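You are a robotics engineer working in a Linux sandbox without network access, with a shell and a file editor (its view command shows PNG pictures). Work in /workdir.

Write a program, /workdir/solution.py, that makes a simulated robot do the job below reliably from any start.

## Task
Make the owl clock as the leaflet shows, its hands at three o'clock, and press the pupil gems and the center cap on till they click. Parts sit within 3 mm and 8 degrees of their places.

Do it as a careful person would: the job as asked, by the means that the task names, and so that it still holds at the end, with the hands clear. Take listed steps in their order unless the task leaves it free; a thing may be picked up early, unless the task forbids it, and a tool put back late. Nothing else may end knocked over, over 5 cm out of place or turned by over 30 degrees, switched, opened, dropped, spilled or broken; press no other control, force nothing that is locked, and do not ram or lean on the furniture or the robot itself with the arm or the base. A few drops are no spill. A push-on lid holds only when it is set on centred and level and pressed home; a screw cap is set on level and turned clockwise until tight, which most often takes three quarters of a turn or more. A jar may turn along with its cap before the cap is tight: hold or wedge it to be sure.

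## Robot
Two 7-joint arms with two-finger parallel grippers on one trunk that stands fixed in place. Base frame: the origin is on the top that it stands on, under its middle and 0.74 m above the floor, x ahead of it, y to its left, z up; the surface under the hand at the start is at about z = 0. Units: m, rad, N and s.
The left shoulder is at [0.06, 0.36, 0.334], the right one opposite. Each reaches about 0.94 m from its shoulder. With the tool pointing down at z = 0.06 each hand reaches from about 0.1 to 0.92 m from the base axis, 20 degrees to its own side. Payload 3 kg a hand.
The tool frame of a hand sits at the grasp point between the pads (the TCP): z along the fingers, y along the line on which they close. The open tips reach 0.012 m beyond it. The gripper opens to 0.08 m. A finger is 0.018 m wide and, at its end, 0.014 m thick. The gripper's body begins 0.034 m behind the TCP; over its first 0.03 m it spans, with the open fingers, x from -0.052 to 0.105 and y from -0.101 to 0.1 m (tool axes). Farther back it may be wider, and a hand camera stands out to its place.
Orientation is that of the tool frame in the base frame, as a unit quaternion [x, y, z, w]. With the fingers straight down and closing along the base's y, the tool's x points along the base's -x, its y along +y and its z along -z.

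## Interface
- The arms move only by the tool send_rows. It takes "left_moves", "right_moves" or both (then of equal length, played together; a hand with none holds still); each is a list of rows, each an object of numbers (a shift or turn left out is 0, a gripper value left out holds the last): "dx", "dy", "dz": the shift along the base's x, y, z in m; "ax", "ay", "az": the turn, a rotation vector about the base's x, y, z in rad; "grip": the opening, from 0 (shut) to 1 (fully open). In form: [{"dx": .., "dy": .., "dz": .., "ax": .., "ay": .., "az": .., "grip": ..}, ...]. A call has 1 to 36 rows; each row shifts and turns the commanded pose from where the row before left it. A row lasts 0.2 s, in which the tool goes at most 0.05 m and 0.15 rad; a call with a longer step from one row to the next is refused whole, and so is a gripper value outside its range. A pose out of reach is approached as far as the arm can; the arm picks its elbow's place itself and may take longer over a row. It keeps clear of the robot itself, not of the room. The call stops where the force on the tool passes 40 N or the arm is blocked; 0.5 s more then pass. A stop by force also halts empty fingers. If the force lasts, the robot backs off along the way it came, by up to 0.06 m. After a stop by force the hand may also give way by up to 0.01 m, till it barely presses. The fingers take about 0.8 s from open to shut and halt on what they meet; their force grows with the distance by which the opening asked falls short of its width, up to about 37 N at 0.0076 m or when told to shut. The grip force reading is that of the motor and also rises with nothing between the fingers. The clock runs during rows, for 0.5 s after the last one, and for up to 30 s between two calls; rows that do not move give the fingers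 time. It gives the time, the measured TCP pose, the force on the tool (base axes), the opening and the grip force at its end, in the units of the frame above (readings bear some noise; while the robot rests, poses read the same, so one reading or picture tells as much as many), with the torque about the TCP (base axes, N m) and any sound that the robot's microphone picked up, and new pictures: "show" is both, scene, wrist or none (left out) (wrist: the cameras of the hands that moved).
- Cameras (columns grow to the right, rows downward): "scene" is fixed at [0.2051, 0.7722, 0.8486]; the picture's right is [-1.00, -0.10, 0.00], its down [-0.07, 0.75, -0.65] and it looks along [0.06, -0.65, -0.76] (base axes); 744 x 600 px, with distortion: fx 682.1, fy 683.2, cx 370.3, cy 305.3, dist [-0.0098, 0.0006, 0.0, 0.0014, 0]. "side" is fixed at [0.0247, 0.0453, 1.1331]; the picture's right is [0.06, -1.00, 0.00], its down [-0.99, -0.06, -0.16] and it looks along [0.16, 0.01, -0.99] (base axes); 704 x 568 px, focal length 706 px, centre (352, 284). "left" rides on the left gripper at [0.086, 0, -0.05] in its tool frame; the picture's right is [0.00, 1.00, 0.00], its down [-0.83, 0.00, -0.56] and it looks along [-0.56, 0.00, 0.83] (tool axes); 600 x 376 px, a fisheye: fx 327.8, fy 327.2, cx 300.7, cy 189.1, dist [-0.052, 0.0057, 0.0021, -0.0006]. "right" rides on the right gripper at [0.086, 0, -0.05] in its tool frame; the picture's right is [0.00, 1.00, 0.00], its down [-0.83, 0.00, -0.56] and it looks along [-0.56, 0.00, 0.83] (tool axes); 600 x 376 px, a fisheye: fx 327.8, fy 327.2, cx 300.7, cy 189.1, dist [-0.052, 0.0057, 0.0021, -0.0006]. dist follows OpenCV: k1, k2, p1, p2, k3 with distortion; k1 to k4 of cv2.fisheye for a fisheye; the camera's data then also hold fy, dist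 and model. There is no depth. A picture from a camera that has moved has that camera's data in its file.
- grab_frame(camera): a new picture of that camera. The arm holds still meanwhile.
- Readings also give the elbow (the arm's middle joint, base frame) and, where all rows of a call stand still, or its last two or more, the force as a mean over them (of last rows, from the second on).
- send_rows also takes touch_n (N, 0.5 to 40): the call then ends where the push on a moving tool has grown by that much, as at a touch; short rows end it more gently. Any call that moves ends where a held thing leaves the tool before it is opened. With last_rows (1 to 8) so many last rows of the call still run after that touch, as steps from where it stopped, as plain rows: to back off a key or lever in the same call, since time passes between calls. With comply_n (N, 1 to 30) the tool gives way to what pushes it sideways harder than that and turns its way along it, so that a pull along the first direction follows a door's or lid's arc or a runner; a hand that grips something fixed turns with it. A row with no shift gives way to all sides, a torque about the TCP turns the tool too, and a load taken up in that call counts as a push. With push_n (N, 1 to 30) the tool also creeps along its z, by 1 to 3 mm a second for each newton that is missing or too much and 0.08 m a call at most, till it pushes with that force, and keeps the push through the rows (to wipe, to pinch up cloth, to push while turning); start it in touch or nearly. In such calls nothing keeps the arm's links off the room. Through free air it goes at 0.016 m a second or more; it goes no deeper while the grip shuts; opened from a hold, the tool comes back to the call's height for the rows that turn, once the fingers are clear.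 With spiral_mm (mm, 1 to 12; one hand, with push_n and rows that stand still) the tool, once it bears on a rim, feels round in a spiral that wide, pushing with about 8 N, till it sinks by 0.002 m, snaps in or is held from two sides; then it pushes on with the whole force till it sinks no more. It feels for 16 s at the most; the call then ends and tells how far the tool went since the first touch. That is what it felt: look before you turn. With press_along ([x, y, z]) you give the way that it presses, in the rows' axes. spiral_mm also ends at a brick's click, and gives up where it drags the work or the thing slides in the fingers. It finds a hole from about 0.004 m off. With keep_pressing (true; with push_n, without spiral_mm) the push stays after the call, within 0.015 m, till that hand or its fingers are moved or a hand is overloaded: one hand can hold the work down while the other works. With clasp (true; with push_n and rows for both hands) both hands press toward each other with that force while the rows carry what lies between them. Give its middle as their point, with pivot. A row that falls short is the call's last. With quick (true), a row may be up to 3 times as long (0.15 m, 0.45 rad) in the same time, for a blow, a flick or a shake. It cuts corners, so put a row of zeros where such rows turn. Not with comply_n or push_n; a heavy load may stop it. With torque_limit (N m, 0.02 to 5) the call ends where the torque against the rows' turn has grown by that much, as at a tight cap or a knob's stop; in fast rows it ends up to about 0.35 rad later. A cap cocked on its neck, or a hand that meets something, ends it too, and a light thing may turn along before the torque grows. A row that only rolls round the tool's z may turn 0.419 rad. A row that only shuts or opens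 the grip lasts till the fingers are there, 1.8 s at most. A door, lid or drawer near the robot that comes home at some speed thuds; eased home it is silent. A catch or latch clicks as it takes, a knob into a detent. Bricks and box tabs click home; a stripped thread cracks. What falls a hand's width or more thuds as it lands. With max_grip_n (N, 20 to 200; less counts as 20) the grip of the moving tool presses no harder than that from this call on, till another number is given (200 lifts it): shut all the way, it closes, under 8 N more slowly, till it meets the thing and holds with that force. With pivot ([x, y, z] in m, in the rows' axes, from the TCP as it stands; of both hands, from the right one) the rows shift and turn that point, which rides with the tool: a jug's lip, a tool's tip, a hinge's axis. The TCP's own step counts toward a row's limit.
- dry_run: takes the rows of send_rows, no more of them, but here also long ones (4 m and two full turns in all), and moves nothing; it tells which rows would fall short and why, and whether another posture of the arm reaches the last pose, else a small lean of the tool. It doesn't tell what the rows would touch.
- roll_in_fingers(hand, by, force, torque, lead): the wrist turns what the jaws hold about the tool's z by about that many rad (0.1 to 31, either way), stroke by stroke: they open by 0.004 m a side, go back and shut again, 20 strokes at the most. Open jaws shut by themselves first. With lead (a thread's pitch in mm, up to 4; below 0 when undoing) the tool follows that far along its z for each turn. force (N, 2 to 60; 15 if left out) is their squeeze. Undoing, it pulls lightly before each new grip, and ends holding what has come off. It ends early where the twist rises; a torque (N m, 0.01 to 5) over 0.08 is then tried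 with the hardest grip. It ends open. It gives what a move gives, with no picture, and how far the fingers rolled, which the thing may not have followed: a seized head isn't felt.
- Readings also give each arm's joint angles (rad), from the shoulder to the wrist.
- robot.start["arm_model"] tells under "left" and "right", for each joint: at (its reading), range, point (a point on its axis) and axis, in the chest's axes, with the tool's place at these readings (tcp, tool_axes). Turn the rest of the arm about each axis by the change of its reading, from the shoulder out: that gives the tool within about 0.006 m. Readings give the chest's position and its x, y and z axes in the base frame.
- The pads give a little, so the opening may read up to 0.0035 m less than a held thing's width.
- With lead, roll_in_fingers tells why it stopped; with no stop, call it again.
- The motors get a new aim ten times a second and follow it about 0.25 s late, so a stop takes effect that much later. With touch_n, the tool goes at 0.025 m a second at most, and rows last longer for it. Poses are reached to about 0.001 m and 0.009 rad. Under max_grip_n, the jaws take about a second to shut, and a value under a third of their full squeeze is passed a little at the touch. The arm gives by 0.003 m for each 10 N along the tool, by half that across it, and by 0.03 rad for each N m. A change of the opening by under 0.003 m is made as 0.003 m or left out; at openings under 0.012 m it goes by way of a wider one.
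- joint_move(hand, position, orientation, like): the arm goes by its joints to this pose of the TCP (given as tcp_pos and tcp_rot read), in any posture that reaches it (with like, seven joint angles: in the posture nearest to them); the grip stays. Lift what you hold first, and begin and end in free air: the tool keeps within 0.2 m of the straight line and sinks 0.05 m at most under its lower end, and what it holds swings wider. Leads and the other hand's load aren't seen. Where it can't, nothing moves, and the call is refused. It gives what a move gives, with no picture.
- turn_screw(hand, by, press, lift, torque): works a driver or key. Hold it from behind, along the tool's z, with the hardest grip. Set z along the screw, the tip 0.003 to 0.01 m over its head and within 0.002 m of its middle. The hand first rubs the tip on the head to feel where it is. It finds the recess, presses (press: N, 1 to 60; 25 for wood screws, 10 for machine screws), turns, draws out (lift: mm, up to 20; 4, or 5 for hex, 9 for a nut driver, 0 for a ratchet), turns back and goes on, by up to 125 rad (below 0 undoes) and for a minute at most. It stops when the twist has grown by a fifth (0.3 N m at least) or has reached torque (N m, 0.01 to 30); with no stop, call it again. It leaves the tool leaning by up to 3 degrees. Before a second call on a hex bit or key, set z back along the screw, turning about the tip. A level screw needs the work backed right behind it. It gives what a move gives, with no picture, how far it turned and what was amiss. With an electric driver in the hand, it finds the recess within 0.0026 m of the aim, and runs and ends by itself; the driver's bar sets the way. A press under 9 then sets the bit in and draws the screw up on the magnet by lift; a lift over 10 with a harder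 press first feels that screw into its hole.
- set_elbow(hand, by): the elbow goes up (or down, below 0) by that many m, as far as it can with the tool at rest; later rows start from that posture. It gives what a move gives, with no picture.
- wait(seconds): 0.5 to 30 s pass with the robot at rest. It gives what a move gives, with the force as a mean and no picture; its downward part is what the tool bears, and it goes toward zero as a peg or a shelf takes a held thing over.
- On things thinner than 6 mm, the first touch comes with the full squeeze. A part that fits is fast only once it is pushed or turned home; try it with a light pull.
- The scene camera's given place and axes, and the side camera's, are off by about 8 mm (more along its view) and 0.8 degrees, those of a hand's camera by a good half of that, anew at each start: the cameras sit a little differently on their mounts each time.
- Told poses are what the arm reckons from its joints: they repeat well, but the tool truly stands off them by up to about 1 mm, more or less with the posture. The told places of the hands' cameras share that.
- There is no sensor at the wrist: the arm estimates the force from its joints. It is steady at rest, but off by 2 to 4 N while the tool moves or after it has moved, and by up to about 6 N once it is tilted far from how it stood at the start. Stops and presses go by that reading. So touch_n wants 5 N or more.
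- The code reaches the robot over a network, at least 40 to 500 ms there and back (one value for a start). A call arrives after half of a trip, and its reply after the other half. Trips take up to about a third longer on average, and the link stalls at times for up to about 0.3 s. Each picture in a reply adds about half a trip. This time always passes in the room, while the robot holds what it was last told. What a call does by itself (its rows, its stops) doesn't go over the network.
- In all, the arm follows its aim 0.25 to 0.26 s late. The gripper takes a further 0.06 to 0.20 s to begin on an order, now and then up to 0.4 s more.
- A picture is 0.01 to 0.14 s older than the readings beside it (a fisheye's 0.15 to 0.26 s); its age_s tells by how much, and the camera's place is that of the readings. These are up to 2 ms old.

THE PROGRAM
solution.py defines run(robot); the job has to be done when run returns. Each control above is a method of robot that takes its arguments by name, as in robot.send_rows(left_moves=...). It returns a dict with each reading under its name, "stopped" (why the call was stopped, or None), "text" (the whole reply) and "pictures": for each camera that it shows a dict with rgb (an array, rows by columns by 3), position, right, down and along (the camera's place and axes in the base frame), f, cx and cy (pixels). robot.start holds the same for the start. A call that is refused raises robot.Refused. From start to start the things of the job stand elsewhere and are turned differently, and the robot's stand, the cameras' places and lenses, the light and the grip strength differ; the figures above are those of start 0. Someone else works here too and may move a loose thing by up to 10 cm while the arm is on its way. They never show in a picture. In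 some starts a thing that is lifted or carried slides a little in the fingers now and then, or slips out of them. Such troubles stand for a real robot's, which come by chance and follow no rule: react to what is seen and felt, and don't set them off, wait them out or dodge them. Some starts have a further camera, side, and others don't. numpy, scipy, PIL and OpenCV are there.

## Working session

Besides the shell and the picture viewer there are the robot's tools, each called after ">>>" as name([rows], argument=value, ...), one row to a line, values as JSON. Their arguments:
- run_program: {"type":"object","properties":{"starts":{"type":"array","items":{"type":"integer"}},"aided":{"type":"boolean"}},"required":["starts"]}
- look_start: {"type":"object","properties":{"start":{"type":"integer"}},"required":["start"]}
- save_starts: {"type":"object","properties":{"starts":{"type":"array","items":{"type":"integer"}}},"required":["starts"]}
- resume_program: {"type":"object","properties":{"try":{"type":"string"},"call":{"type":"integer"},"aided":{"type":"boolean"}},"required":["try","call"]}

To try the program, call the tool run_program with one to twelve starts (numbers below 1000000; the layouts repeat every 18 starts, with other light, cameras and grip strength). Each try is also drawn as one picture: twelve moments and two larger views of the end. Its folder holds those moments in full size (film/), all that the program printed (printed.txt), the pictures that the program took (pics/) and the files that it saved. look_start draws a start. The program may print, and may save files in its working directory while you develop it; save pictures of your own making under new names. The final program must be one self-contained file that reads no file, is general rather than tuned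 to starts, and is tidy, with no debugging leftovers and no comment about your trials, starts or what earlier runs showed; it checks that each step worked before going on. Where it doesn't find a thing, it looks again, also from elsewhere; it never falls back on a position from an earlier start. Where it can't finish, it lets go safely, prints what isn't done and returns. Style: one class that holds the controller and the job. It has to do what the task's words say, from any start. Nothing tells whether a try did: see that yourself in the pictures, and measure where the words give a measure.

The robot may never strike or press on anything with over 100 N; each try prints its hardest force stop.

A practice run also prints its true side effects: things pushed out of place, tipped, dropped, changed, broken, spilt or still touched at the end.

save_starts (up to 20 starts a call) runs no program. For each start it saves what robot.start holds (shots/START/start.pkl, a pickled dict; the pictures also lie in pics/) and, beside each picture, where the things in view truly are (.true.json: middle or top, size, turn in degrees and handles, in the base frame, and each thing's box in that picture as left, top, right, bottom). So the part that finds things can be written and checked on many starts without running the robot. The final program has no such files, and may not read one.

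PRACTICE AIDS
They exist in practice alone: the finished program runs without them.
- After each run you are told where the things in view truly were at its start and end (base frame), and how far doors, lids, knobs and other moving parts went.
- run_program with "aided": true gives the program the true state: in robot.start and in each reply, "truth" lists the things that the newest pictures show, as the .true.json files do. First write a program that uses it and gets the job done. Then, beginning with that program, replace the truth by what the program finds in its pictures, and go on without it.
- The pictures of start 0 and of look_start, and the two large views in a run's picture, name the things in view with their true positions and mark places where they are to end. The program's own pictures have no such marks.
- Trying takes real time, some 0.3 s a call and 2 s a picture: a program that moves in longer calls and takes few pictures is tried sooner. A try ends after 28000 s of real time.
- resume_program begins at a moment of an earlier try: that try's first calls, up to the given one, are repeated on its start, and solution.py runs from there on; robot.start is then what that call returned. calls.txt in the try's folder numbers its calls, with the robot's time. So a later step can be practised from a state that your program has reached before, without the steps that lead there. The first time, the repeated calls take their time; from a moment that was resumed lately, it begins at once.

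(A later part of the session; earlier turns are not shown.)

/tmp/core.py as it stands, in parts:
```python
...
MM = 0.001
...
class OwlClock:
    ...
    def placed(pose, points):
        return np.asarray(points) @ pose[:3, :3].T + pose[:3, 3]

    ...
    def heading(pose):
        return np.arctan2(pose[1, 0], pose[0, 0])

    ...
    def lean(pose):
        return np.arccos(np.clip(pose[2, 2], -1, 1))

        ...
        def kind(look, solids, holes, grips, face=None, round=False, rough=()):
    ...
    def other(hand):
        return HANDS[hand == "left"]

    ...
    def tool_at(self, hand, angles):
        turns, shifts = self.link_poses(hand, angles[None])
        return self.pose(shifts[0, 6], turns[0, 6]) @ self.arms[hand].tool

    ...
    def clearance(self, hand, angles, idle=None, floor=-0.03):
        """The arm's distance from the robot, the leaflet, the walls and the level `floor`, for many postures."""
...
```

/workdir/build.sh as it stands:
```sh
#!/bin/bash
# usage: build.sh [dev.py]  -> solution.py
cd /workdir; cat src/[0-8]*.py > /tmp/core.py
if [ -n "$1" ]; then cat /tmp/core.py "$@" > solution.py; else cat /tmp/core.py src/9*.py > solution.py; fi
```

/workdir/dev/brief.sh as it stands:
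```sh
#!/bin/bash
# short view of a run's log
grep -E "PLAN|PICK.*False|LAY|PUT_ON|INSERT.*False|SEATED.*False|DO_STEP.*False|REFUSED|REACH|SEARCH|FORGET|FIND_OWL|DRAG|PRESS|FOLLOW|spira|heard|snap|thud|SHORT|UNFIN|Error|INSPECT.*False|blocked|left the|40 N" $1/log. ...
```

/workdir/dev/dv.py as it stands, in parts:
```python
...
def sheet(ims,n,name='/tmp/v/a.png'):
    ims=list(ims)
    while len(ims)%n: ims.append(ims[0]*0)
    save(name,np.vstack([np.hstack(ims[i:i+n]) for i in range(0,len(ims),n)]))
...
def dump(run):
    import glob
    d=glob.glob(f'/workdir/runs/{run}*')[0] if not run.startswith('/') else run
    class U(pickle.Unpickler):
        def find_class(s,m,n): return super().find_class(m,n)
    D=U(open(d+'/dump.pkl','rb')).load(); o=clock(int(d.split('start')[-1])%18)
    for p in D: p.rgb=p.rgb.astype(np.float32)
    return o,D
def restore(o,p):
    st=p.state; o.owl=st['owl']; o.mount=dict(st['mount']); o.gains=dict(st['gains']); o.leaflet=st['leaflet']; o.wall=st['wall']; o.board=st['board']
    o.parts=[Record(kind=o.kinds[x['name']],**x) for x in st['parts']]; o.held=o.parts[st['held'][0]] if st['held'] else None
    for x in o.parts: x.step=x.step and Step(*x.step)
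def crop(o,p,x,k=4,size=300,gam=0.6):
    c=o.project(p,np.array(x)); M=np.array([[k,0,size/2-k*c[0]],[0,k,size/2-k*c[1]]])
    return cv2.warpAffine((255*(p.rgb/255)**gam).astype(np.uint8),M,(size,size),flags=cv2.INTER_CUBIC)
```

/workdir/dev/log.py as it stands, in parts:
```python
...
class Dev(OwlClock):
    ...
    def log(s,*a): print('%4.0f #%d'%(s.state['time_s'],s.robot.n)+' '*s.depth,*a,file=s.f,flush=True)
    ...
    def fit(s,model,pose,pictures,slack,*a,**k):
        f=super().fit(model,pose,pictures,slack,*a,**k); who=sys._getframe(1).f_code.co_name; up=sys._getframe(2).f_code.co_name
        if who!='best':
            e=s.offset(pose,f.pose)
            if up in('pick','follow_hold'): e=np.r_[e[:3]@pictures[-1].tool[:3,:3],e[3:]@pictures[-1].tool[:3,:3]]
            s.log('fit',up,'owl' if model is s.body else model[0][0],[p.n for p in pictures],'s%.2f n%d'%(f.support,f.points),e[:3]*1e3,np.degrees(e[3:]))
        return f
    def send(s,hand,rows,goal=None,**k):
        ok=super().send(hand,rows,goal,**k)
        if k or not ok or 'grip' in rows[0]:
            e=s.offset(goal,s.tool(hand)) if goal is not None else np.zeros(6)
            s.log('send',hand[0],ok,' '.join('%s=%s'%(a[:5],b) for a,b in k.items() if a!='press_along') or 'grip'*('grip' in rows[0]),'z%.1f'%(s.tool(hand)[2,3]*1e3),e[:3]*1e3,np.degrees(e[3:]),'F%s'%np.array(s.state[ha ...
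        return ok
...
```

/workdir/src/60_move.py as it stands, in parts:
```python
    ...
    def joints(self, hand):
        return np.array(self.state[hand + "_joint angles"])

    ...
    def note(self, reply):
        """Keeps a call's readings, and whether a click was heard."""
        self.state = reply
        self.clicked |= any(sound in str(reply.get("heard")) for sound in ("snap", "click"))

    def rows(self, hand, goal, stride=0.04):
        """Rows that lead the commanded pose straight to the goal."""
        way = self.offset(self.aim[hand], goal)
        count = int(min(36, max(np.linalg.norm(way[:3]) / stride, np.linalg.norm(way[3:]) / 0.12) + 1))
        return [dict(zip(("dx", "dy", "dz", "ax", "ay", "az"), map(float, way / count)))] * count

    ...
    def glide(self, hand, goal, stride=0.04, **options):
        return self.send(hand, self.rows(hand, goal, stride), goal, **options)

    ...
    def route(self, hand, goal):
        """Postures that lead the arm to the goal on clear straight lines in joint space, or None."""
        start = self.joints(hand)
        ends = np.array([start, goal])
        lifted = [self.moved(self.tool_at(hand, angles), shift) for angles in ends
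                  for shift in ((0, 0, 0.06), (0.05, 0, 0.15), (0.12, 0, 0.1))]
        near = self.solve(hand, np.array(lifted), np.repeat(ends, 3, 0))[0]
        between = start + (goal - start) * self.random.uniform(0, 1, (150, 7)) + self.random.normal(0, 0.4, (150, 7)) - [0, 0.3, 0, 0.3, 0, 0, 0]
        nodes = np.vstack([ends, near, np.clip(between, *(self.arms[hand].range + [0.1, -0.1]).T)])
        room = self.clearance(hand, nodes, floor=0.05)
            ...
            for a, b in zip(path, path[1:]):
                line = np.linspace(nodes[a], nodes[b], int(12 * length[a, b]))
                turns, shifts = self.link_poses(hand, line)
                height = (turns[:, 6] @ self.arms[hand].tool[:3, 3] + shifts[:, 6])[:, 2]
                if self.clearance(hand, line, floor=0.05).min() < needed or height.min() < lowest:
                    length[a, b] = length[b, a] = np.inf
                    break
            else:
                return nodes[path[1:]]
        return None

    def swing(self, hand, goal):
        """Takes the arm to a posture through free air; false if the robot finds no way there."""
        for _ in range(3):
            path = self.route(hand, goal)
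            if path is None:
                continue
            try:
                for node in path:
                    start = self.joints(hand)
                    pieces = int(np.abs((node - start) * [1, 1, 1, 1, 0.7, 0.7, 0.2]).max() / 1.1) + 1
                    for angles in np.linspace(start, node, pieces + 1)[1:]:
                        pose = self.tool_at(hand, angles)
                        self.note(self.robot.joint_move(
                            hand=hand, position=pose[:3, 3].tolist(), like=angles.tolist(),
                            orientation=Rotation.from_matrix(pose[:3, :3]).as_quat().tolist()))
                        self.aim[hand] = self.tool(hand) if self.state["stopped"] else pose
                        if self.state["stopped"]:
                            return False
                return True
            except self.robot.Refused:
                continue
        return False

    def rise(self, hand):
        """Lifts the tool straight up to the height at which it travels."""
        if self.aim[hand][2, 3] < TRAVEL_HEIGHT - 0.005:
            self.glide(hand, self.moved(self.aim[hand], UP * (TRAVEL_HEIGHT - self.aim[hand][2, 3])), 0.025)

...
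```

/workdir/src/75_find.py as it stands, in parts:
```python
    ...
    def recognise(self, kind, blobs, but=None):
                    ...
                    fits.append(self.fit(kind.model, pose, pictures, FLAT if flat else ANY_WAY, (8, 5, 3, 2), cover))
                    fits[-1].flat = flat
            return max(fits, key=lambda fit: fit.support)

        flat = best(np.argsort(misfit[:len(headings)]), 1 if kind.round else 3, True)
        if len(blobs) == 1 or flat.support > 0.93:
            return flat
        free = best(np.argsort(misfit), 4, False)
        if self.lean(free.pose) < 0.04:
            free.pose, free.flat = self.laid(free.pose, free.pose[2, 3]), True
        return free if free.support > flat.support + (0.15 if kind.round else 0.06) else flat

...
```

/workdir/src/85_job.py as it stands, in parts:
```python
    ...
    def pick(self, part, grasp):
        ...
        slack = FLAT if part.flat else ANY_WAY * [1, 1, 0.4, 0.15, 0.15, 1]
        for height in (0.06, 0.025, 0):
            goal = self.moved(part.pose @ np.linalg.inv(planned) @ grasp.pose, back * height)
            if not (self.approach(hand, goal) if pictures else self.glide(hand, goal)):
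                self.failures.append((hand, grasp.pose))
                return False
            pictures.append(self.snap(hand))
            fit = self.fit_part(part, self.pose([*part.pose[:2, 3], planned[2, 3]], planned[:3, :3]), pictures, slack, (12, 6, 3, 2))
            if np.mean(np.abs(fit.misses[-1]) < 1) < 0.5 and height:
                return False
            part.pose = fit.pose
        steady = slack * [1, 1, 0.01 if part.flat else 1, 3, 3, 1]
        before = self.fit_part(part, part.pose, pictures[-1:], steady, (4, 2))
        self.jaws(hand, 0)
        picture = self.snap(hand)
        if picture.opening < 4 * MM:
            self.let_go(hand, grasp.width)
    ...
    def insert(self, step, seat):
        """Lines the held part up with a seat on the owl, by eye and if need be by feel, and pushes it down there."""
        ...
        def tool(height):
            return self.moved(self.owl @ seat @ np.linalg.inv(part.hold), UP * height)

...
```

```bash
cd /workdir && python - <<'EOF'
def sub(f,a,b):
    s=open(f).read(); assert s.count(a)==1,(f,a,s.count(a)); open(f,'w').write(s.replace(a,b))
s=open('src/60_move.py').read()
a=s.index('    def swing('); b=s.index('    def rise(')
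s=s[:a]+'''    def hop(self, hand, angles, halvings=2):
        """A short move by the joints or, where the robot refuses that, in halves and in the end by rows."""
        pose = self.tool_at(hand, angles)
        try:
            self.note(self.robot.joint_move(hand=hand, position=pose[:3, 3].tolist(), like=angles.tolist(),
                                            orientation=Rotation.from_matrix(pose[:3, :3]).as_quat().tolist()))
        except self.robot.Refused:
            if not halvings:
                return self.glide(hand, pose)
            return all(self.hop(hand, end, halvings - 1) for end in ((self.joints(hand) + angles) / 2, angles))
        self.aim[hand] = self.tool(hand) if self.state["stopped"] else pose
        return not self.state["stopped"]

    def swing(self, hand, goal):
        """Takes the arm to a posture through free air; false if it doesn't get there."""
        path = self.route(hand, goal) or self.route(hand, goal)
        for node in path:
            start = self.joints(hand)
            pieces = int(np.abs((node - start) * [1, 1, 1, 1, 0.7, 0.7, 0.2]).max() / 1.1) + 1
            if not all(self.hop(hand, angles) for angles in np.linspace(start, node, pieces + 1)[1:]):
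                return False
        return bool(path)

'''+s[b:]
s=s.replace('return nodes[path[1:]]\n        return None','return list(nodes[path[1:]])\n        return []').replace('on clear straight lines in joint space, or None."""','on clear straight lines in joint space; none if there is no way."""')
open('src/60_move.py','w').write(s)
sub('src/75_find.py','''        if self.lean(free.pose) < 0.04:
''','''        free.pose[2, 3] -= min(self.placed(free.pose, kind.skin)[:, 2].min() + MM, 0)
        if self.lean(free.pose) < 0.04:
''')
sub('src/85_job.py','if np.mean(np.abs(fit.misses[-1]) < 1) < 0.5 and height:','if np.mean(np.abs(fit.misses[-1]) < 1) < (0.5 if part.flat else 0.35) and height:')
sub('dev/log.py','''        if k or not ok or 'grip' in rows[0]:''','''        if not ok and goal is not None and not s.state['stopped']:
            s.log('FELL',hand,s.joints(hand).round(3).tolist(),s.joints(s.other(hand)).round(3).tolist(),'room %.0f'%(1e3*s.clearance(hand,s.joints(hand)[None])[0]),s.state['text'][:260].replace('\\n',' / '))
        if k or not ok or 'grip' in rows[0]:''')
sub('dev/brief.sh','SHORT|','FELL|POINT.*xx|')
EOF
./build.sh dev/log.py
```

```text
(no output)
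```

>>> run_program(starts=[6,8,9,10,11,12,15,17], aided=true)

```text
start 6: the program ran to its end; ended at 1126 s after 744 calls; force stops 0; side effects: none; picture: runs/012_start6/film.png
truly, at the start (base frame, m): owl clock body middle [0.325, -0.02, 0.036], turned -90.0 degrees; owl wing middle [0.337, 0.29, 0.014], turned 0.0 degrees; yellow eye disc middle [0.435, -0.222, 0.014], turned -13.0 degrees; owl foot middle [0.247, 0.315, 0.012], turned -162.0 degrees; owl wing middle [0.416, -0.35, 0.014], turned -26.0 degrees; teal eye disc middle [0.405, 0.186, 0.014], turned 83.0 degrees; owl foot middle [0.174, 0.247, 0.014], turned 30.0 degrees; owl beak middle [0.319, -0.171, 0.014], turned -70.0 degrees; hour hand middle [0.127, -0.138, 0.005], turned -124.0 degrees; minute hand middle [0.08, -0.247, 0.005], turned 117.0 degrees; pupil gem middle [0.305, 0.099, 0.016], turned -19.0 degrees; pupil gem middle [0.274, 0.159, 0.016], turned 126.0 degrees; center cap middle [0.336, -0.233, 0.016], turned -49.0 degrees; owl clock leaflet middle [0.595, -0.02, 0.133], turned -90.0 degrees
truly, at the end (base frame, m): owl clock body middle [0.325, -0.02, 0.036], turned -90.0 degrees; owl wing middle [0.301, 0.056, 0.039], turned -92.0 degrees; yellow eye disc middle [0.4, 0.014, 0.039], turned 16.0 degrees; owl foot middle [0.213, -0.049, 0.039], turned -91.0 degrees; owl wing middle [0.3, -0.095, 0.039], turned -88.0 degrees; teal eye disc middle [0.4, -0.054, 0.039], turned 63.0 degrees; owl foot middle [0.213, 0.011, 0.039], turned -90.0 degrees; owl beak middle [0.362, -0.02, 0.039], turned -90.0 degrees; hour hand middle [0.29, -0.03, 0.04], turned 180.0 degrees; minute hand middle [0.08, -0.247, 0.005], turned 117.0 degrees; pupil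 gem middle [0.399, 0.014, 0.05], turned 68.0 degrees; pupil gem middle [0.399, -0.054, 0.05], turned 68.0 degrees; center cap middle [0.336, -0.233, 0.016], turned -49.0 degrees
Not done: minute hand, cap

start 8: the program ran to its end; ended at 1331 s after 830 calls; force stops 0; side effects: none; picture: runs/012_start8/film.png
truly, at the start (base frame, m): owl clock body middle [0.325, -0.02, 0.036], turned -90.0 degrees; owl wing middle [0.297, 0.316, 0.013], turned -12.0 degrees; yellow eye disc middle [0.4, -0.195, 0.014], turned -90.0 degrees; owl foot middle [0.129, 0.107, 0.005], turned -78.0 degrees; owl wing middle [0.347, -0.338, 0.014], turned 125.0 degrees; teal eye disc middle [0.414, 0.199, 0.014], turned -63.0 degrees; owl foot middle [0.208, 0.27, 0.014], turned 65.0 degrees; owl beak middle [0.465, -0.172, 0.014], turned 128.0 degrees; hour hand middle [0.152, -0.177, 0.01], turned 71.0 degrees; minute hand middle [0.163, -0.245, 0.013], turned -153.0 degrees; pupil gem middle [0.294, 0.116, 0.016], turned -169.0 degrees; pupil gem middle [0.278, 0.154, 0.016], turned -126.0 degrees; center cap middle [0.32, -0.225, 0.016], turned -90.0 degrees; owl clock leaflet middle [0.599, -0.025, 0.133], turned -90.0 degrees; beige project board middle [0.325, -0.02, 0.005], turned -90.0 degrees
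truly, at the end (base frame, m): owl clock body middle [0.325, -0.021, 0.036], turned -90.0 degrees; owl wing middle [0.3, 0.055, 0.039], turned -91.0 degrees; yellow eye disc middle [0.399, 0.014, 0.039], turned -14.0 degrees; owl foot middle [0.213, 0.009, 0.039], turned -90.0 degrees; owl wing middle [0.301, -0.096, 0.039], turned -88.0 degrees; teal eye disc middle [0.4, -0.054, 0.039], turned -79.0 degrees; owl foot middle [0.214, -0.051, 0.039], turned -90.0 degrees; owl beak middle [0.361, -0.02, 0.039], turned -90.0 degrees; hour hand middle [0.29, -0.031, 0.04], turned 180.0 degrees; minute hand middle [0.308, -0.021, 0.049], turned -90.0 degrees; pupil gem middle [0.399, 0.014, 0.05], turned 123.0 degrees; pupil gem middle [0.399, -0.054, 0.05], turned 159.0 degrees; center cap middle [0.29, -0.021, 0.061], turned -44.0 degrees
Not done: foot

start 9: the program ran to its end; ended at 947 s after 680 calls; force stops 0; side effects: none; picture: runs/012_start9/film.png
truly, at the start (base frame, m): owl clock body middle [0.325, 0.08, 0.036], turned -90.0 degrees; owl wing middle [0.424, 0.394, 0.014], turned -29.0 degrees; yellow eye disc middle [0.394, -0.074, 0.014], turned 6.0 degrees; owl foot middle [0.262, 0.205, 0.014], turned 14.0 degrees; owl wing middle [0.417, -0.181, 0.014], turned -6.0 degrees; teal eye disc middle [0.39, 0.217, 0.014], turned -166.0 degrees; owl foot middle [0.137, 0.205, 0.005], turned 138.0 degrees; owl beak middle [0.319, -0.07, 0.014], turned -70.0 degrees; hour hand middle [0.164, -0.053, 0.014], turned 105.0 degrees; minute hand middle [0.077, -0.094, 0.005], turned 40.0 degrees; pupil gem middle [0.31, 0.225, 0.016], turned -90.0 degrees; pupil gem middle [0.303, 0.304, 0.016], turned 38.0 degrees; center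 cap middle [0.32, -0.125, 0.016], turned -90.0 degrees; owl clock leaflet middle [0.6, 0.077, 0.133], turned -91.0 degrees; beige project board middle [0.325, 0.08, 0.005], turned -90.0 degrees
truly, at the end (base frame, m): owl clock body middle [0.314, 0.088, 0.036], turned -84.0 degrees; owl wing middle [0.281, 0.161, 0.039], turned -86.0 degrees; yellow eye disc middle [0.385, 0.13, 0.039], turned 69.0 degrees; owl foot middle [0.201, 0.106, 0.039], turned -83.0 degrees; owl wing middle [0.298, 0.011, 0.039], turned -82.0 degrees; teal eye disc middle [0.392, 0.063, 0.039], turned 96.0 degrees; owl foot middle [0.207, 0.046, 0.039], turned -83.0 degrees; owl beak middle [0.351, 0.092, 0.039], turned -84.0 degrees; hour hand middle [0.281, 0.074, 0.04], turned -172.0 degrees; minute hand middle [0.291, 0.099, 0.049], turned -39.0 degrees; pupil gem middle [0.384, 0.131, 0.05], turned 151.0 degrees; pupil gem middle [0.392, 0.063, 0.05], turned -61.0 degrees; center cap middle [0.32, -0.125, 0.016], turned -90.0 degrees
Not done: hour hand, minute hand, cap

start 10: the program ran to its end; ended at 795 s after 620 calls; force stops 0; side effects: none; picture: runs/012_start10/film.png
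truly, at the start (base frame, m): owl clock body middle [0.325, -0.02, 0.036], turned -90.0 degrees; owl wing middle [0.387, 0.273, 0.014], turned -132.0 degrees; yellow eye disc middle [0.441, -0.219, 0.014], turned -166.0 degrees; owl foot middle [0.115, 0.147, 0.005], turned -76.0 degrees; owl wing middle [0.38, -0.31, 0.014], turned 116.0 degrees; teal eye disc middle [0.422, 0.136, 0.014], turned -128.0 degrees; owl foot middle [0.23, 0.254, 0.014], turned 167.0 degrees; owl beak middle [0.319, -0.17, 0.014], turned -70.0 degrees; hour hand middle [0.061, -0.168, 0.005], turned 103.0 degrees; minute hand middle [0.272, -0.229, 0.014], turned -150.0 degrees; pupil gem middle [0.31, 0.125, 0.016], turned -90.0 degrees; pupil gem middle [0.281, 0.165, 0.016], turned 28.0 degrees; center cap middle [0.34, -0.219, 0.016], turned -94.0 degrees; owl clock leaflet middle [0.595, -0.02, 0.133], turned -90.0 degrees; beige project board middle [0.325, -0.02, 0.005], turned -90.0 degrees
truly, at the end (base frame, m): owl clock body middle [0.325, -0.024, 0.036], turned -92.0 degrees; owl wing middle [0.302, 0.053, 0.039], turned -94.0 degrees; yellow eye disc middle [0.4, 0.008, 0.039], turned -149.0 degrees; owl foot middle [0.214, 0.01, 0.039], turned -92.0 degrees; owl wing middle [0.297, -0.098, 0.039], turned -90.0 degrees; teal eye disc middle [0.398, -0.06, 0.039], turned -180.0 degrees; owl foot middle [0.213, -0.05, 0.039], turned -92.0 degrees; owl beak middle [0.362, -0.024, 0.039], turned -92.0 degrees; hour hand middle [0.29, -0.033, 0.04], turned 178.0 degrees; minute hand middle [0.308, -0.023, 0.049], turned -92.0 degrees; pupil gem middle [0.4, 0.008, 0.05], turned -160.0 degrees; pupil gem middle [0.398, -0.06, 0.05], turned -21.0 degrees; center cap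 middle [0.29, -0.022, 0.061], turned 127.0 degrees
The owl clock is made.

start 11: the program ran to its end; ended at 720 s after 531 calls; force stops 0; side effects: none; picture: runs/012_start11/film.png
truly, at the start (base frame, m): owl clock body middle [0.325, -0.02, 0.036], turned -90.0 degrees; owl wing middle [0.294, 0.278, 0.014], turned 23.0 degrees; yellow eye disc middle [0.4, -0.195, 0.014], turned -90.0 degrees; owl foot middle [0.074, 0.162, 0.005], turned -37.0 degrees; owl wing middle [0.36, -0.325, 0.014], turned 68.0 degrees; teal eye disc middle [0.403, 0.125, 0.014], turned -87.0 degrees; owl foot middle [0.257, 0.186, 0.014], turned -146.0 degrees; owl beak middle [0.46, -0.188, 0.014], turned -92.0 degrees; hour hand middle [0.219, -0.15, 0.014], turned -177.0 degrees; minute hand middle [0.189, -0.25, 0.014], turned -43.0 degrees; pupil gem middle [0.31, 0.125, 0.016], turned -90.0 degrees; pupil gem middle [0.31, 0.18, 0.016], turned -90.0 degrees; center cap middle [0.328, -0.192, 0.016], turned -141.0 degrees; owl clock leaflet middle [0.595, -0.02, 0.133], turned -90.0 degrees; beige project board middle [0.325, -0.02, 0.005], turned -90.0 degrees
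truly, at the end (base frame, m): owl clock body middle [0.325, -0.02, 0.036], turned -90.0 degrees; owl wing middle [0.3, 0.056, 0.039], turned -91.0 degrees; yellow eye disc middle [0.399, 0.015, 0.039], turned -47.0 degrees; owl foot middle [0.214, -0.05, 0.039], turned -90.0 degrees; owl wing middle [0.301, -0.095, 0.039], turned -88.0 degrees; teal eye disc middle [0.4, -0.053, 0.039], turned -115.0 degrees; owl foot middle [0.213, 0.009, 0.039], turned -90.0 degrees; owl beak middle [0.361, -0.019, 0.039], turned -89.0 degrees; hour hand middle [0.29, -0.031, 0.04], turned -179.0 degrees; minute hand middle [0.307, -0.02, 0.049], turned -90.0 degrees; pupil gem middle [0.399, 0.015, 0.05], turned -146.0 degrees; pupil gem middle [0.399, -0.053, 0.05], turned -158.0 degrees; center cap middle [0.29, -0.02, 0.061], turned -90.0 degrees
The owl clock is made.

start 12: the program ran to its end; ended at 912 s after 625 calls; force stops 0; side effects: none; picture: runs/012_start12/film.png
truly, at the start (base frame, m): owl clock body middle [0.325, 0.18, 0.036], turned -90.0 degrees; owl wing middle [0.343, 0.457, 0.014], turned 89.0 degrees; yellow eye disc middle [0.442, 0.022, 0.014], turned -32.0 degrees; owl foot middle [0.112, 0.073, 0.005], turned 98.0 degrees; owl wing middle [0.401, -0.138, 0.014], turned 139.0 degrees; teal eye disc middle [0.437, 0.353, 0.014], turned -148.0 degrees; owl foot middle [0.166, 0.177, 0.014], turned -125.0 degrees; owl beak middle [0.319, 0.03, 0.014], turned -70.0 degrees; hour hand middle [0.204, 0.025, 0.014], turned -120.0 degrees; minute hand middle [0.162, -0.063, 0.014], turned 19.0 degrees; pupil gem middle [0.273, 0.363, 0.016], turned -56.0 degrees; pupil gem middle [0.31, 0.38, 0.016], turned -90.0 degrees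; center cap middle [0.32, -0.025, 0.016], turned -90.0 degrees; owl clock leaflet middle [0.595, 0.18, 0.133], turned -90.0 degrees; beige project board middle [0.325, 0.18, 0.005], turned -90.0 degrees
truly, at the end (base frame, m): owl clock body middle [0.324, 0.178, 0.036], turned -90.0 degrees; owl wing middle [0.299, 0.253, 0.039], turned -91.0 degrees; yellow eye disc middle [0.398, 0.213, 0.039], turned -17.0 degrees; owl foot middle [0.213, 0.147, 0.039], turned -90.0 degrees; owl wing middle [0.3, 0.102, 0.039], turned -88.0 degrees; teal eye disc middle [0.399, 0.144, 0.039], turned 154.0 degrees; owl foot middle [0.213, 0.208, 0.039], turned -90.0 degrees; owl beak middle [0.361, 0.178, 0.039], turned -90.0 degrees; hour hand middle [0.291, 0.167, 0.04], turned -177.0 degrees; minute hand middle [0.308, 0.178, 0.049], turned -90.0 degrees; pupil gem middle [0.399, 0.144, 0.05], turned 31.0 degrees; pupil gem middle [0.399, 0.212, 0.05], turned 89.0 degrees; center cap middle [0.29, 0.178, 0.061], turned -128.0 degrees
The owl clock is made.

start 15: the program ran to its end; ended at 795 s after 569 calls; force stops 0; side effects: none; picture: runs/012_start15/film.png
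truly, at the start (base frame, m): owl clock body middle [0.325, 0.08, 0.036], turned -90.0 degrees; owl wing middle [0.42, 0.359, 0.014], turned -17.0 degrees; yellow eye disc middle [0.442, -0.082, 0.014], turned -137.0 degrees; owl foot middle [0.253, 0.346, 0.014], turned -94.0 degrees; owl wing middle [0.402, -0.236, 0.014], turned 37.0 degrees; teal eye disc middle [0.373, 0.219, 0.014], turned -72.0 degrees; owl foot middle [0.047, 0.22, 0.005], turned 69.0 degrees; owl beak middle [0.357, -0.064, 0.014], turned -115.0 degrees; hour hand middle [0.236, -0.07, 0.014], turned -90.0 degrees; minute hand middle [0.166, -0.1, 0.014], turned 134.0 degrees; pupil gem middle [0.284, 0.23, 0.016], turned 180.0 degrees; pupil gem middle [0.31, 0.28, 0.016], turned -90.0 degrees; center cap middle [0.32, -0.125, 0.016], turned -90.0 degrees; owl clock leaflet middle [0.603, 0.07, 0.133], turned -90.0 degrees; beige project board middle [0.325, 0.08, 0.005], turned -90.0 degrees
truly, at the end (base frame, m): owl clock body middle [0.323, 0.081, 0.036], turned -90.0 degrees; owl wing middle [0.298, 0.157, 0.039], turned -92.0 degrees; yellow eye disc middle [0.397, 0.115, 0.039], turned -156.0 degrees; owl foot middle [0.212, 0.052, 0.039], turned -90.0 degrees; owl wing middle [0.298, 0.006, 0.039], turned -88.0 degrees; teal eye disc middle [0.397, 0.047, 0.039], turned 167.0 degrees; owl foot middle [0.211, 0.112, 0.039], turned -90.0 degrees; owl beak middle [0.359, 0.082, 0.039], turned -90.0 degrees; hour hand middle [0.288, 0.071, 0.04], turned -180.0 degrees; minute hand middle [0.306, 0.082, 0.049], turned -90.0 degrees; pupil gem middle [0.397, 0.116, 0.05], turned 107.0 degrees; pupil gem middle [0.397, 0.048, 0.05], turned -2.0 degrees; center cap middle [0.288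, 0.081, 0.061], turned -36.0 degrees
The owl clock is made.

start 17: the program ran to its end; ended at 992 s after 628 calls; force stops 0; side effects: none; picture: runs/012_start17/film.png
truly, at the start (base frame, m): owl clock body middle [0.325, 0.08, 0.036], turned -90.0 degrees; owl wing middle [0.359, 0.411, 0.013], turned 13.0 degrees; yellow eye disc middle [0.431, -0.114, 0.014], turned -14.0 degrees; owl foot middle [0.082, 0.186, 0.005], turned 98.0 degrees; owl wing middle [0.384, -0.218, 0.014], turned -62.0 degrees; teal eye disc middle [0.4, 0.255, 0.014], turned -90.0 degrees; owl foot middle [0.251, 0.33, 0.014], turned -52.0 degrees; owl beak middle [0.319, -0.071, 0.014], turned -70.0 degrees; hour hand middle [0.229, -0.076, 0.014], turned -21.0 degrees; minute hand middle [0.279, -0.269, 0.006], turned 170.0 degrees; pupil gem middle [0.31, 0.225, 0.016], turned -90.0 degrees; pupil gem middle [0.31, 0.28, 0.016], turned -90.0 degrees; center cap middle [0.32, -0.125, 0.016], turned -90.0 degrees; owl clock leaflet middle [0.595, 0.08, 0.133], turned -90.0 degrees; beige project board middle [0.325, 0.08, 0.005], turned -90.0 degrees
truly, at the end (base frame, m): owl clock body middle [0.323, 0.082, 0.036], turned -89.0 degrees; owl wing middle [0.297, 0.157, 0.039], turned -91.0 degrees; yellow eye disc middle [0.397, 0.118, 0.039], turned -34.0 degrees; owl foot middle [0.211, 0.111, 0.039], turned -89.0 degrees; owl wing middle [0.3, 0.006, 0.039], turned -87.0 degrees; teal eye disc middle [0.398, 0.05, 0.039], turned 160.0 degrees; owl foot middle [0.212, 0.05, 0.039], turned -89.0 degrees; owl beak middle [0.36, 0.083, 0.039], turned -89.0 degrees; hour hand middle [0.288, 0.071, 0.04], turned -179.0 degrees; minute hand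 middle [0.306, 0.082, 0.049], turned -89.0 degrees; pupil gem middle [0.397, 0.117, 0.05], turned -162.0 degrees; pupil gem middle [0.398, 0.049, 0.05], turned -7.0 degrees; center cap middle [0.288, 0.082, 0.061], turned -6.0 degrees
The owl clock is made.
```

```bash
cd /workdir; dev/brief.sh runs/012_start6 400 | awk '/PLAN hour/{c=1} c' | grep -v REFUSED | cut -c1-330 | head -40
```

```text
 740 #502 PLAN hour hand[ 118.9 -132.2 -0.4] h-34 l0 -> way(left True tot1.6 g1.5 w18 at[ 119. -132. 16.] z[-0.29, 0.06, -0.96] yaw-11)
 786 #534 PUT_ON hour hand -> True
 797 #543 SEARCH minute hand -> None
 807 #549 PLAN minute hand[ 96.4 -239.8 -0.3] h-153 l0 -> way(left False tot5.0 g2.6 w18 at[ 98. -239. 18.] z[-0.57, -0.29, -0.76] yaw27)
 818 #556 FELL left [0.518, 0.703, 0.885, 2.147, 0.365, 0.394, 1.363] [-0.41, -0.6, 0.009, 2.599, 0.003, 1.145, -1.574] room 26 time_s: 818.5 / left_tcp_pos: [0.1147, -0.2398, 0.1137] / left_tcp_rot: [-0.216, 0.919, -0.092, -0.318] / left_ft_force: [3.0, -1.2, -1.8] / left_wrist_torque: [0.24, 0.42, -0.3] / left_opening: 0.027 /
 818 #556 REACH way(left False tot5.0 g2.6 w18 at[ 98. -239. 18.] z[-0.57, -0.29, -0.76] yaw27) -> False
 818 #556 PICK minute hand[ 96.4 -239.8 -0.3] h-153 l0 -> False
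 828 #562 PLAN minute hand[ 96.3 -239.8 -0.4] h-153 l0 -> way(left False tot8.0 g2.6 w18 at[ 98. -239. 17.] z[-0.57, -0.29, -0.76] yaw27)
 839 #569 FELL left [0.656, 0.606, 0.756, 2.131, 0.52, 0.49, 1.091] [-0.408, -0.6, 0.009, 2.599, 0.003, 1.145, -1.573] room 36 time_s: 839.4 / left_tcp_pos: [0.1085, -0.2335, 0.1157] / left_tcp_rot: [-0.12, 0.941, -0.096, -0.303] / left_ft_force: [2.5, 0.4, -2.4] / left_wrist_torque: [0.01, 0.42, -0.03] / left_opening: 0.027 / l
 839 #569 REACH way(left False tot8.0 g2.6 w18 at[ 98. -239. 17.] z[-0.57, -0.29, -0.76] yaw27) -> False
 839 #569 PICK minute hand[ 96.3 -239.8 -0.4] h-153 l0 -> False
 848 #575 PLAN minute hand[ 96.4 -239.6 -0.1] h-153 l0 -> way(left False tot5.8 g2.6 w18 at[ 95. -238. 18.] z[0.29, -0.57, -0.76] yaw117)
 860 #582 FELL left [1.084, 0.421, 0.321, 2.161, -1.728, 0.379, -1.021] [-0.408, -0.6, 0.009, 2.599, 0.003, 1.145, -1.573] room 19 time_s: 859.9 / left_tcp_pos: [0.144, -0.236, 0.1302] / left_tcp_rot: [0.865, -0.382, 0.284, 0.161] / left_ft_force: [-0.4, 0.5, -3.3] / left_wrist_torque: [-0.18, -0.03, -0.22] / left_opening: 0.027
 860 #582 REACH way(left False tot5.8 g2.6 w18 at[ 95. -238. 18.] z[0.29, -0.57, -0.76] yaw117) -> False
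 860 #582 PICK minute hand[ 96.4 -239.6 -0.1] h-153 l0 -> False
 873 #589 PLAN minute hand[ 96.5 -239.7 0. ] h-153 l0 -> way(left False tot11.0 g2.6 w18 at[ 98. -239. 18.] z[-0.57, -0.29, -0.76] yaw27)
 884 #596 FELL left [0.684, 0.599, 0.721, 2.128, 0.627, 0.468, 1.173] [-0.408, -0.6, 0.009, 2.599, 0.003, 1.143, -1.573] room 30 time_s: 884.5 / left_tcp_pos: [0.1162, -0.2365, 0.1129] / left_tcp_rot: [-0.209, 0.922, -0.09, -0.314] / left_ft_force: [1.7, -0.2, -1.8] / left_wrist_torque: [0.13, 0.21, -0.14] / left_opening: 0.027 
 884 #596 REACH way(left False tot11.0 g2.6 w18 at[ 98. -239. 18.] z[-0.57, -0.29, -0.76] yaw27) -> False
 884 #596 PICK minute hand[ 96.5 -239.7 0. ] h-153 l0 -> False
 895 #603 PLAN minute hand[ 96.3 -239.6 -0. ] h-153 l0 -> way(left False tot14.1 g2.6 w18 at[ 98. -239. 18.] z[-0.57, -0.29, -0.76] yaw27)
 907 #611 FELL left [0.7, 0.569, 0.728, 2.154, 0.609, 0.476, 1.068] [-0.408, -0.6, 0.009, 2.599, 0.003, 1.143, -1.573] room 34 time_s: 907.2 / left_tcp_pos: [0.1011, -0.2293, 0.117] / left_tcp_rot: [-0.137, 0.938, -0.098, -0.303] / left_ft_force: [2.8, 1.0, -1.0] / left_wrist_torque: [-0.02, 0.33, -0.12] / left_opening: 0.027 / 
 907 #611 REACH way(left False tot14.1 g2.6 w18 at[ 98. -239. 18.] z[-0.57, -0.29, -0.76] yaw27) -> False
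 907 #611 PICK minute hand[ 96.3 -239.6 -0. ] h-153 l0 -> False
 920 #619 PLAN minute hand[ 96.4 -239.6 -0. ] h-153 l0 -> way(left False tot17.0 g2.6 w18 at[ 98. -239. 18.] z[-0.57, -0.29, -0.76] yaw27)
 931 #626 FELL left [0.649, 0.623, 0.759, 2.129, 0.56, 0.438, 1.147] [-0.408, -0.6, 0.009, 2.599, 0.003, 1.143, -1.573] room 32 time_s: 930.7 / left_tcp_pos: [0.1174, -0.2395, 0.1126] / left_tcp_rot: [-0.175, 0.93, -0.105, -0.306] / left_ft_force: [4.8, 1.0, -1.2] / left_wrist_torque: [0.09, 0.49, -0.2] / left_opening: 0.027 / l
 931 #626 REACH way(left False tot17.0 g2.6 w18 at[ 98. -239. 18.] z[-0.57, -0.29, -0.76] yaw27) -> False
 931 #626 PICK minute hand[ 96.4 -239.6 -0. ] h-153 l0 -> False
 939 #632 PLAN minute hand[ 96.3 -239.5 -0.1] h-153 l0 -> way(left False tot9.0 g2.6 w18 at[ 95. -237. 18.] z[0.29, -0.57, -0.76] yaw117)
 952 #639 FELL left [0.674, 0.499, 0.702, 2.243, -1.719, 0.56, -1.141] [-0.408, -0.6, 0.009, 2.599, 0.003, 1.143, -1.573] room 47 time_s: 951.6 / left_tcp_pos: [0.1693, -0.1984, 0.1064] / left_tcp_rot: [0.881, -0.372, 0.27, 0.108] / left_ft_force: [-0.9, 1.0, -1.9] / left_wrist_torque: [-0.15, 0.03, -0.14] / left_opening: 0.027 
 952 #639 REACH way(left False tot9.0 g2.6 w18 at[ 95. -237. 18.] z[0.29, -0.57, -0.76] yaw117) -> False
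 952 #639 PICK minute hand[ 96.3 -239.5 -0.1] h-153 l0 -> False
 967 #648 PLAN minute hand[ 96.4 -239.7 -0.1] h-153 l0 -> way(left False tot20.1 g2.6 w18 at[ 98. -239. 18.] z[-0.57, -0.29, -0.76] yaw27)
 979 #655 FELL left [0.686, 0.572, 0.723, 2.135, 0.616, 0.508, 1.086] [-0.407, -0.6, 0.007, 2.599, 0.003, 1.143, -1.573] room 40 time_s: 978.6 / left_tcp_pos: [0.1096, -0.2322, 0.1199] / left_tcp_rot: [-0.151, 0.934, -0.092, -0.312] / left_ft_force: [3.5, 0.1, -4.5] / left_wrist_torque: [0.1, 0.67, -0.09] / left_opening: 0.027 /
 979 #655 REACH way(left False tot20.1 g2.6 w18 at[ 98. -239. 18.] z[-0.57, -0.29, -0.76] yaw27) -> False
 979 #655 PICK minute hand[ 96.4 -239.7 -0.1] h-153 l0 -> False
 988 #661 PLAN minute hand[ 96.4 -239.7 -0. ] h-153 l0 -> way(left False tot23.0 g2.6 w18 at[ 98. -239. 18.] z[-0.57, -0.29, -0.76] yaw27)
1001 #668 FELL left [0.681, 0.572, 0.724, 2.131, 0.66, 0.461, 1.161] [-0.407, -0.6, 0.007, 2.599, 0.002, 1.143, -1.573] room 29 time_s: 1000.7 / left_tcp_pos: [0.1207, -0.2394, 0.1236] / left_tcp_rot: [-0.213, 0.92, -0.101, -0.312] / left_ft_force: [4.6, -0.9, -2.1] / left_wrist_torque: [0.06, 0.44, -0.4] / left_opening: 0.027 /
1001 #668 REACH way(left False tot23.0 g2.6 w18 at[ 98. -239. 18.] z[-0.57, -0.29, -0.76] yaw27) -> False
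1001 #668 PICK minute hand[ 96.4 -239.7 -0. ] h-153 l0 -> False
1012 #675 PLAN minute hand[ 96.3 -239.6 0.1] h-153 l0 -> way(left False tot26.1 g2.6 w18 at[ 98. -239. 18.] z[-0.57, -0.29, -0.76] yaw27)
```

```bash
cd /workdir && awk '/DO_STEP hour/{c++} c>=1' runs/012_start9/log.txt | sed -e 's/  */ /g' | cut -c1-150 | grep -v "fit keep\|fit fit_owl\|REFUSED\|from \[\|RECOG\|seated owl" | head -90
```

```text
 739 #550 DO_STEP hour hand -> True
 744 #554 fit seated red [129] s0.89 n100 [ 0.1 -0. -0.8] [-0.3 0.4 0.9]
 744 #554 SEATED hour hand[278.3 85.1 34.6] h-83 l0 -> True
 744 #554 POINT hour hand[278.3 85.1 34.6] h-83 l0 -> None
 759 #561 INSPECT minute hand[ 87.8 -107.3 -0.3] h131 l0 -> True
 759 #561 PLAN minute hand[ 87.8 -107.3 -0.3] h131 l0 -> way(left True tot1.5 g0.0 w18 at[ 88. -107. 14.] z[-0.0, -0.0, -1.0] yaw131)
 772 #567 send l True grip z114.8 [ 0.1 0.3 -0.2] [-0.2 -0. -0.2] F[ 0. -0.6 0.1] w27.7
 774 #570 fit pick blue [132] s0.77 n98 [-0.2 -0.8 0.1] [-0. -0. 0.6]
 777 #571 send l True touch=12 z38.8 [-0.4 0.1 -0.1] [ 0. -0. 0.] F[-0.9 0.2 1.4] w27.7
 778 #573 fit pick blue [132, 133] s0.73 n199 [-0.1 0. 0.1] [-0. -0. 0.6]
 780 #574 send l True touch=12 z13.7 [-0.2 0. -0.2] [ 0. -0. 0.] F[-0.2 0.4 0.3] w27.7
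 781 #576 fit pick blue [132, 133, 134] s0.70 n295 [-0.1 -0. 0. ] [-0. -0.1 0.6]
 781 #576 fit pick blue [134] s0.64 n96 [-0.4 -0. 0. ] [ 0. -0.1 0. ]
 783 #577 send l True grip z13.9 [-0.1 0.1 -0. ] [ 0. -0. 0.1] F[0. 0.4 0.3] w17.2
 784 #579 fit pick blue [135] s0.73 n76 [-0.4 0.1 0. ] [ 0.1 -0.1 0.2]
 784 #579 fit pick blue [135] s0.73 n76 [-0.3 -0. 0.2] [ 0.1 -0.1 -0. ]
 787 #581 PICK minute hand[ 88.2 -106.6 -0.3] h130 l0 -> True
 794 #586 fit follow_hold blue [136] s0.61 n66 [1.8 0.2 0.3] [-0. 0.4 -0. ]
 794 #586 FOLLOW_HOLD pic136 -> True
 794 #586 fit insert owl [136] s0.98 n323 [ 0.9 0.4 -0.3] [-0. 0. -0.2]
 796 #589 fit follow_hold blue [137] s0.56 n58 [-0.9 0. 0.1] [ 0. -1. 0.]
 796 #589 fit insert owl [136, 137] s0.99 n642 [ 0.2 -0.1 -0.2] [ 0. 0. -0.]
 798 #590 send l True touch=12 z82.7 [-0.1 0.1 -0.6] [-0.1 0.3 -0. ] F[-0.4 0.5 1.1] w17.2
 799 #591 send l True touch=12 z78.8 [-0.3 -0.1 0.5] [-0.2 0.3 -0. ] F[-0.1 1.1 1.2] w17.2
 799 #592 REPLY send_rows stopped in row 8 (left hand): the force on the tool changed by as much as was asked; the c 
 801 #592 send l False touch=10 z58.3 [-0.3 -0.7 1.7] [-0.2 0.2 -0. ] F[-0.4 1.1 2.7] w17.2
 801 #592 INSERT minute hand -> True
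 802 #593 send l True grip z58.3 [0. 0. 0.] [-0. 0.1 -0. ] F[0. 1. 1.] w28.1
 804 #594 PUT_ON minute hand -> True
 805 #596 fit seated blue [138] s0.51 n70 [ 0.1 0.2 -0.4] [-0.1 0. 4.1]
 805 #596 SEATED minute hand[279. 84.8 43.8] h6 l0 -> False
 812 #601 fit seated blue [139] s0.39 n53 [-0. 0. -0.9] [ 0.2 -0.5 -1.1]
 812 #601 SEATED minute hand[279. 84.8 43.8] h6 l0 -> False
 837 #616 FORGET minute hand[279. 84.8 43.8] h6 l0 -> None
 837 #616 INSPECT minute hand[279. 84.8 43.8] h6 l0 -> False
 915 #663 SEARCH minute hand -> None
 915 #663 DO_STEP minute hand -> False
 919 #666 fit seated purple [158] s0.79 n121 [-0.2 -0. -0.8] [-0.1 -0.1 -0.1]
 919 #666 SEATED wing[301.8 12. 33.6] h8 l0 -> True
 919 #666 fit seated purple [158] s0.81 n29 [-0. -0.1 -0.3] [0. 0.2 0.5]
 919 #666 SEATED wing[285.3 162. 33.4] h4 l0 -> True
 919 #666 fit seated pink [158] s0.85 n101 [-0.1 -0.2 -0.4] [0.1 0.4 0.6]
 919 #666 SEATED foot[203.7 107.3 33.5] h6 l0 -> True
 919 #666 fit seated pink [158] s0.84 n102 [ 0. -0.3 -0.1] [-0.4 0.6 0.8]
 919 #666 SEATED foot[210.2 47.7 33.5] h6 l0 -> True
 919 #666 fit seated orange [158] s0.98 n105 [-0.3 -0.2 0.7] [ 0.3 -0.4 -0.1]
 919 #666 SEATED beak[351.8 93.4 33.5] h6 l0 -> True
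 919 #666 fit seated yellow [158] s0.00 n0 [0. 0. 0.] [0. 0. 0.]
 919 #666 SEATED yellow eye[384.4 131.2 33.5] h6 l0 -> False
 919 #666 fit seated teal [158] s1.00 n108 [-0. -0.4 -0.2] [ 0.1 -0. -0. ]
 919 #666 SEATED teal eye[391.9 63.6 33.5] h6 l0 -> True
 919 #666 fit seated red [158] s0.38 n40 [-0.1 -0.1 -0.2] [0.3 0. 1.3]
 919 #666 SEATED hour hand[279.7 85.5 34.7] h-84 l0 -> False
 919 #666 fit seated dark [158] s1.00 n56 [-0.2 0.1 0.5] [0. 0. 0.]
 919 #666 SEATED gem[391.9 63.6 42.5] h6 l0 -> True
 919 #666 fit seated dark [158] s0.00 n0 [0. 0. 0.] [0. 0. 0.]
 919 #666 SEATED gem[384.4 131.2 42.5] h6 l0 -> False
 924 #669 fit seated yellow [159] s1.00 n102 [ 0.1 -0.3 0.4] [ 0. 0. -0.]
 924 #669 SEATED yellow eye[384.1 131.5 33.4] h6 l0 -> True
 924 #669 fit seated red [159] s0.25 n23 [-0.5 -0.1 4.8] [ 0.6 -0.5 6.9]
 924 #669 SEATED hour hand[279.4 85.6 34.5] h-84 l0 -> False
 924 #669 fit seated dark [159] s1.00 n53 [-0.1 0. 0.1] [0. 0. 0.]
 924 #669 SEATED gem[384.1 131.4 42.3] h6 l0 -> True
 937 #675 fit seated red [160] s0.42 n42 [-0.2 -0. -0.2] [ 0.1 -0. 1.9]
 937 #675 SEATED hour hand[278.3 85.1 34.4] h-83 l0 -> False
 942 #678 fit seated red [161] s0.36 n37 [-0.2 0.3 8.1] [-0.3 -0.4 10.4]
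 942 #678 SEATED hour hand[278.4 85.4 34.5] h-83 l0 -> False
 942 #678 UNFINISHED -> ..
```

```bash
cd /workdir && rm -f /tmp/v/a.png && cat > /tmp/t.py <<'EOF'
import sys; sys.path.insert(0,'/workdir/dev')
from dv import *
o,D=dump('012_start9')
ims=[]
for i in (134,135,136,137,138,139,140,141):
    p=D[i]; restore(o,p); part=[x for x in o.parts if x.name=='minute hand'][0]
    x=(p.tool@part.hold if o.held else part.pose)[:3,3]
    ims.append(crop(o,p,x,1.6,330,0.8))
    print(i,[(t['centre'],t['yaw'],t.get('tilt')) for t in p.truth if 'minute' in t['name']],np.degrees(o.heading(p.tool@np.diag([-1,1,-1,1]))))
sheet(ims,4)
EOF
python /tmp/t.py
```

```text
134 [([0.077, -0.094, 0.005], 40.0, 0)] 130.20159895046214
135 [([0.077, -0.094, 0.005], 40.0, 0)] 130.09769674849306
136 [([0.289, 0.098, 0.098], -42.0, 1)] 6.423137583152901
137 [([0.292, 0.099, 0.081], -42.0, 1)] 6.423137583152901
138 [([0.291, 0.099, 0.049], -39.0, 0)] 6.423004367600729
139 [([0.291, 0.099, 0.049], -39.0, 0)] -90.09369366150464
140 [([0.291, 0.099, 0.049], -39.0, 0)] -90.09369366150464
141 [([0.291, 0.099, 0.049], -39.0, 0)] -0.24803212815650258
```

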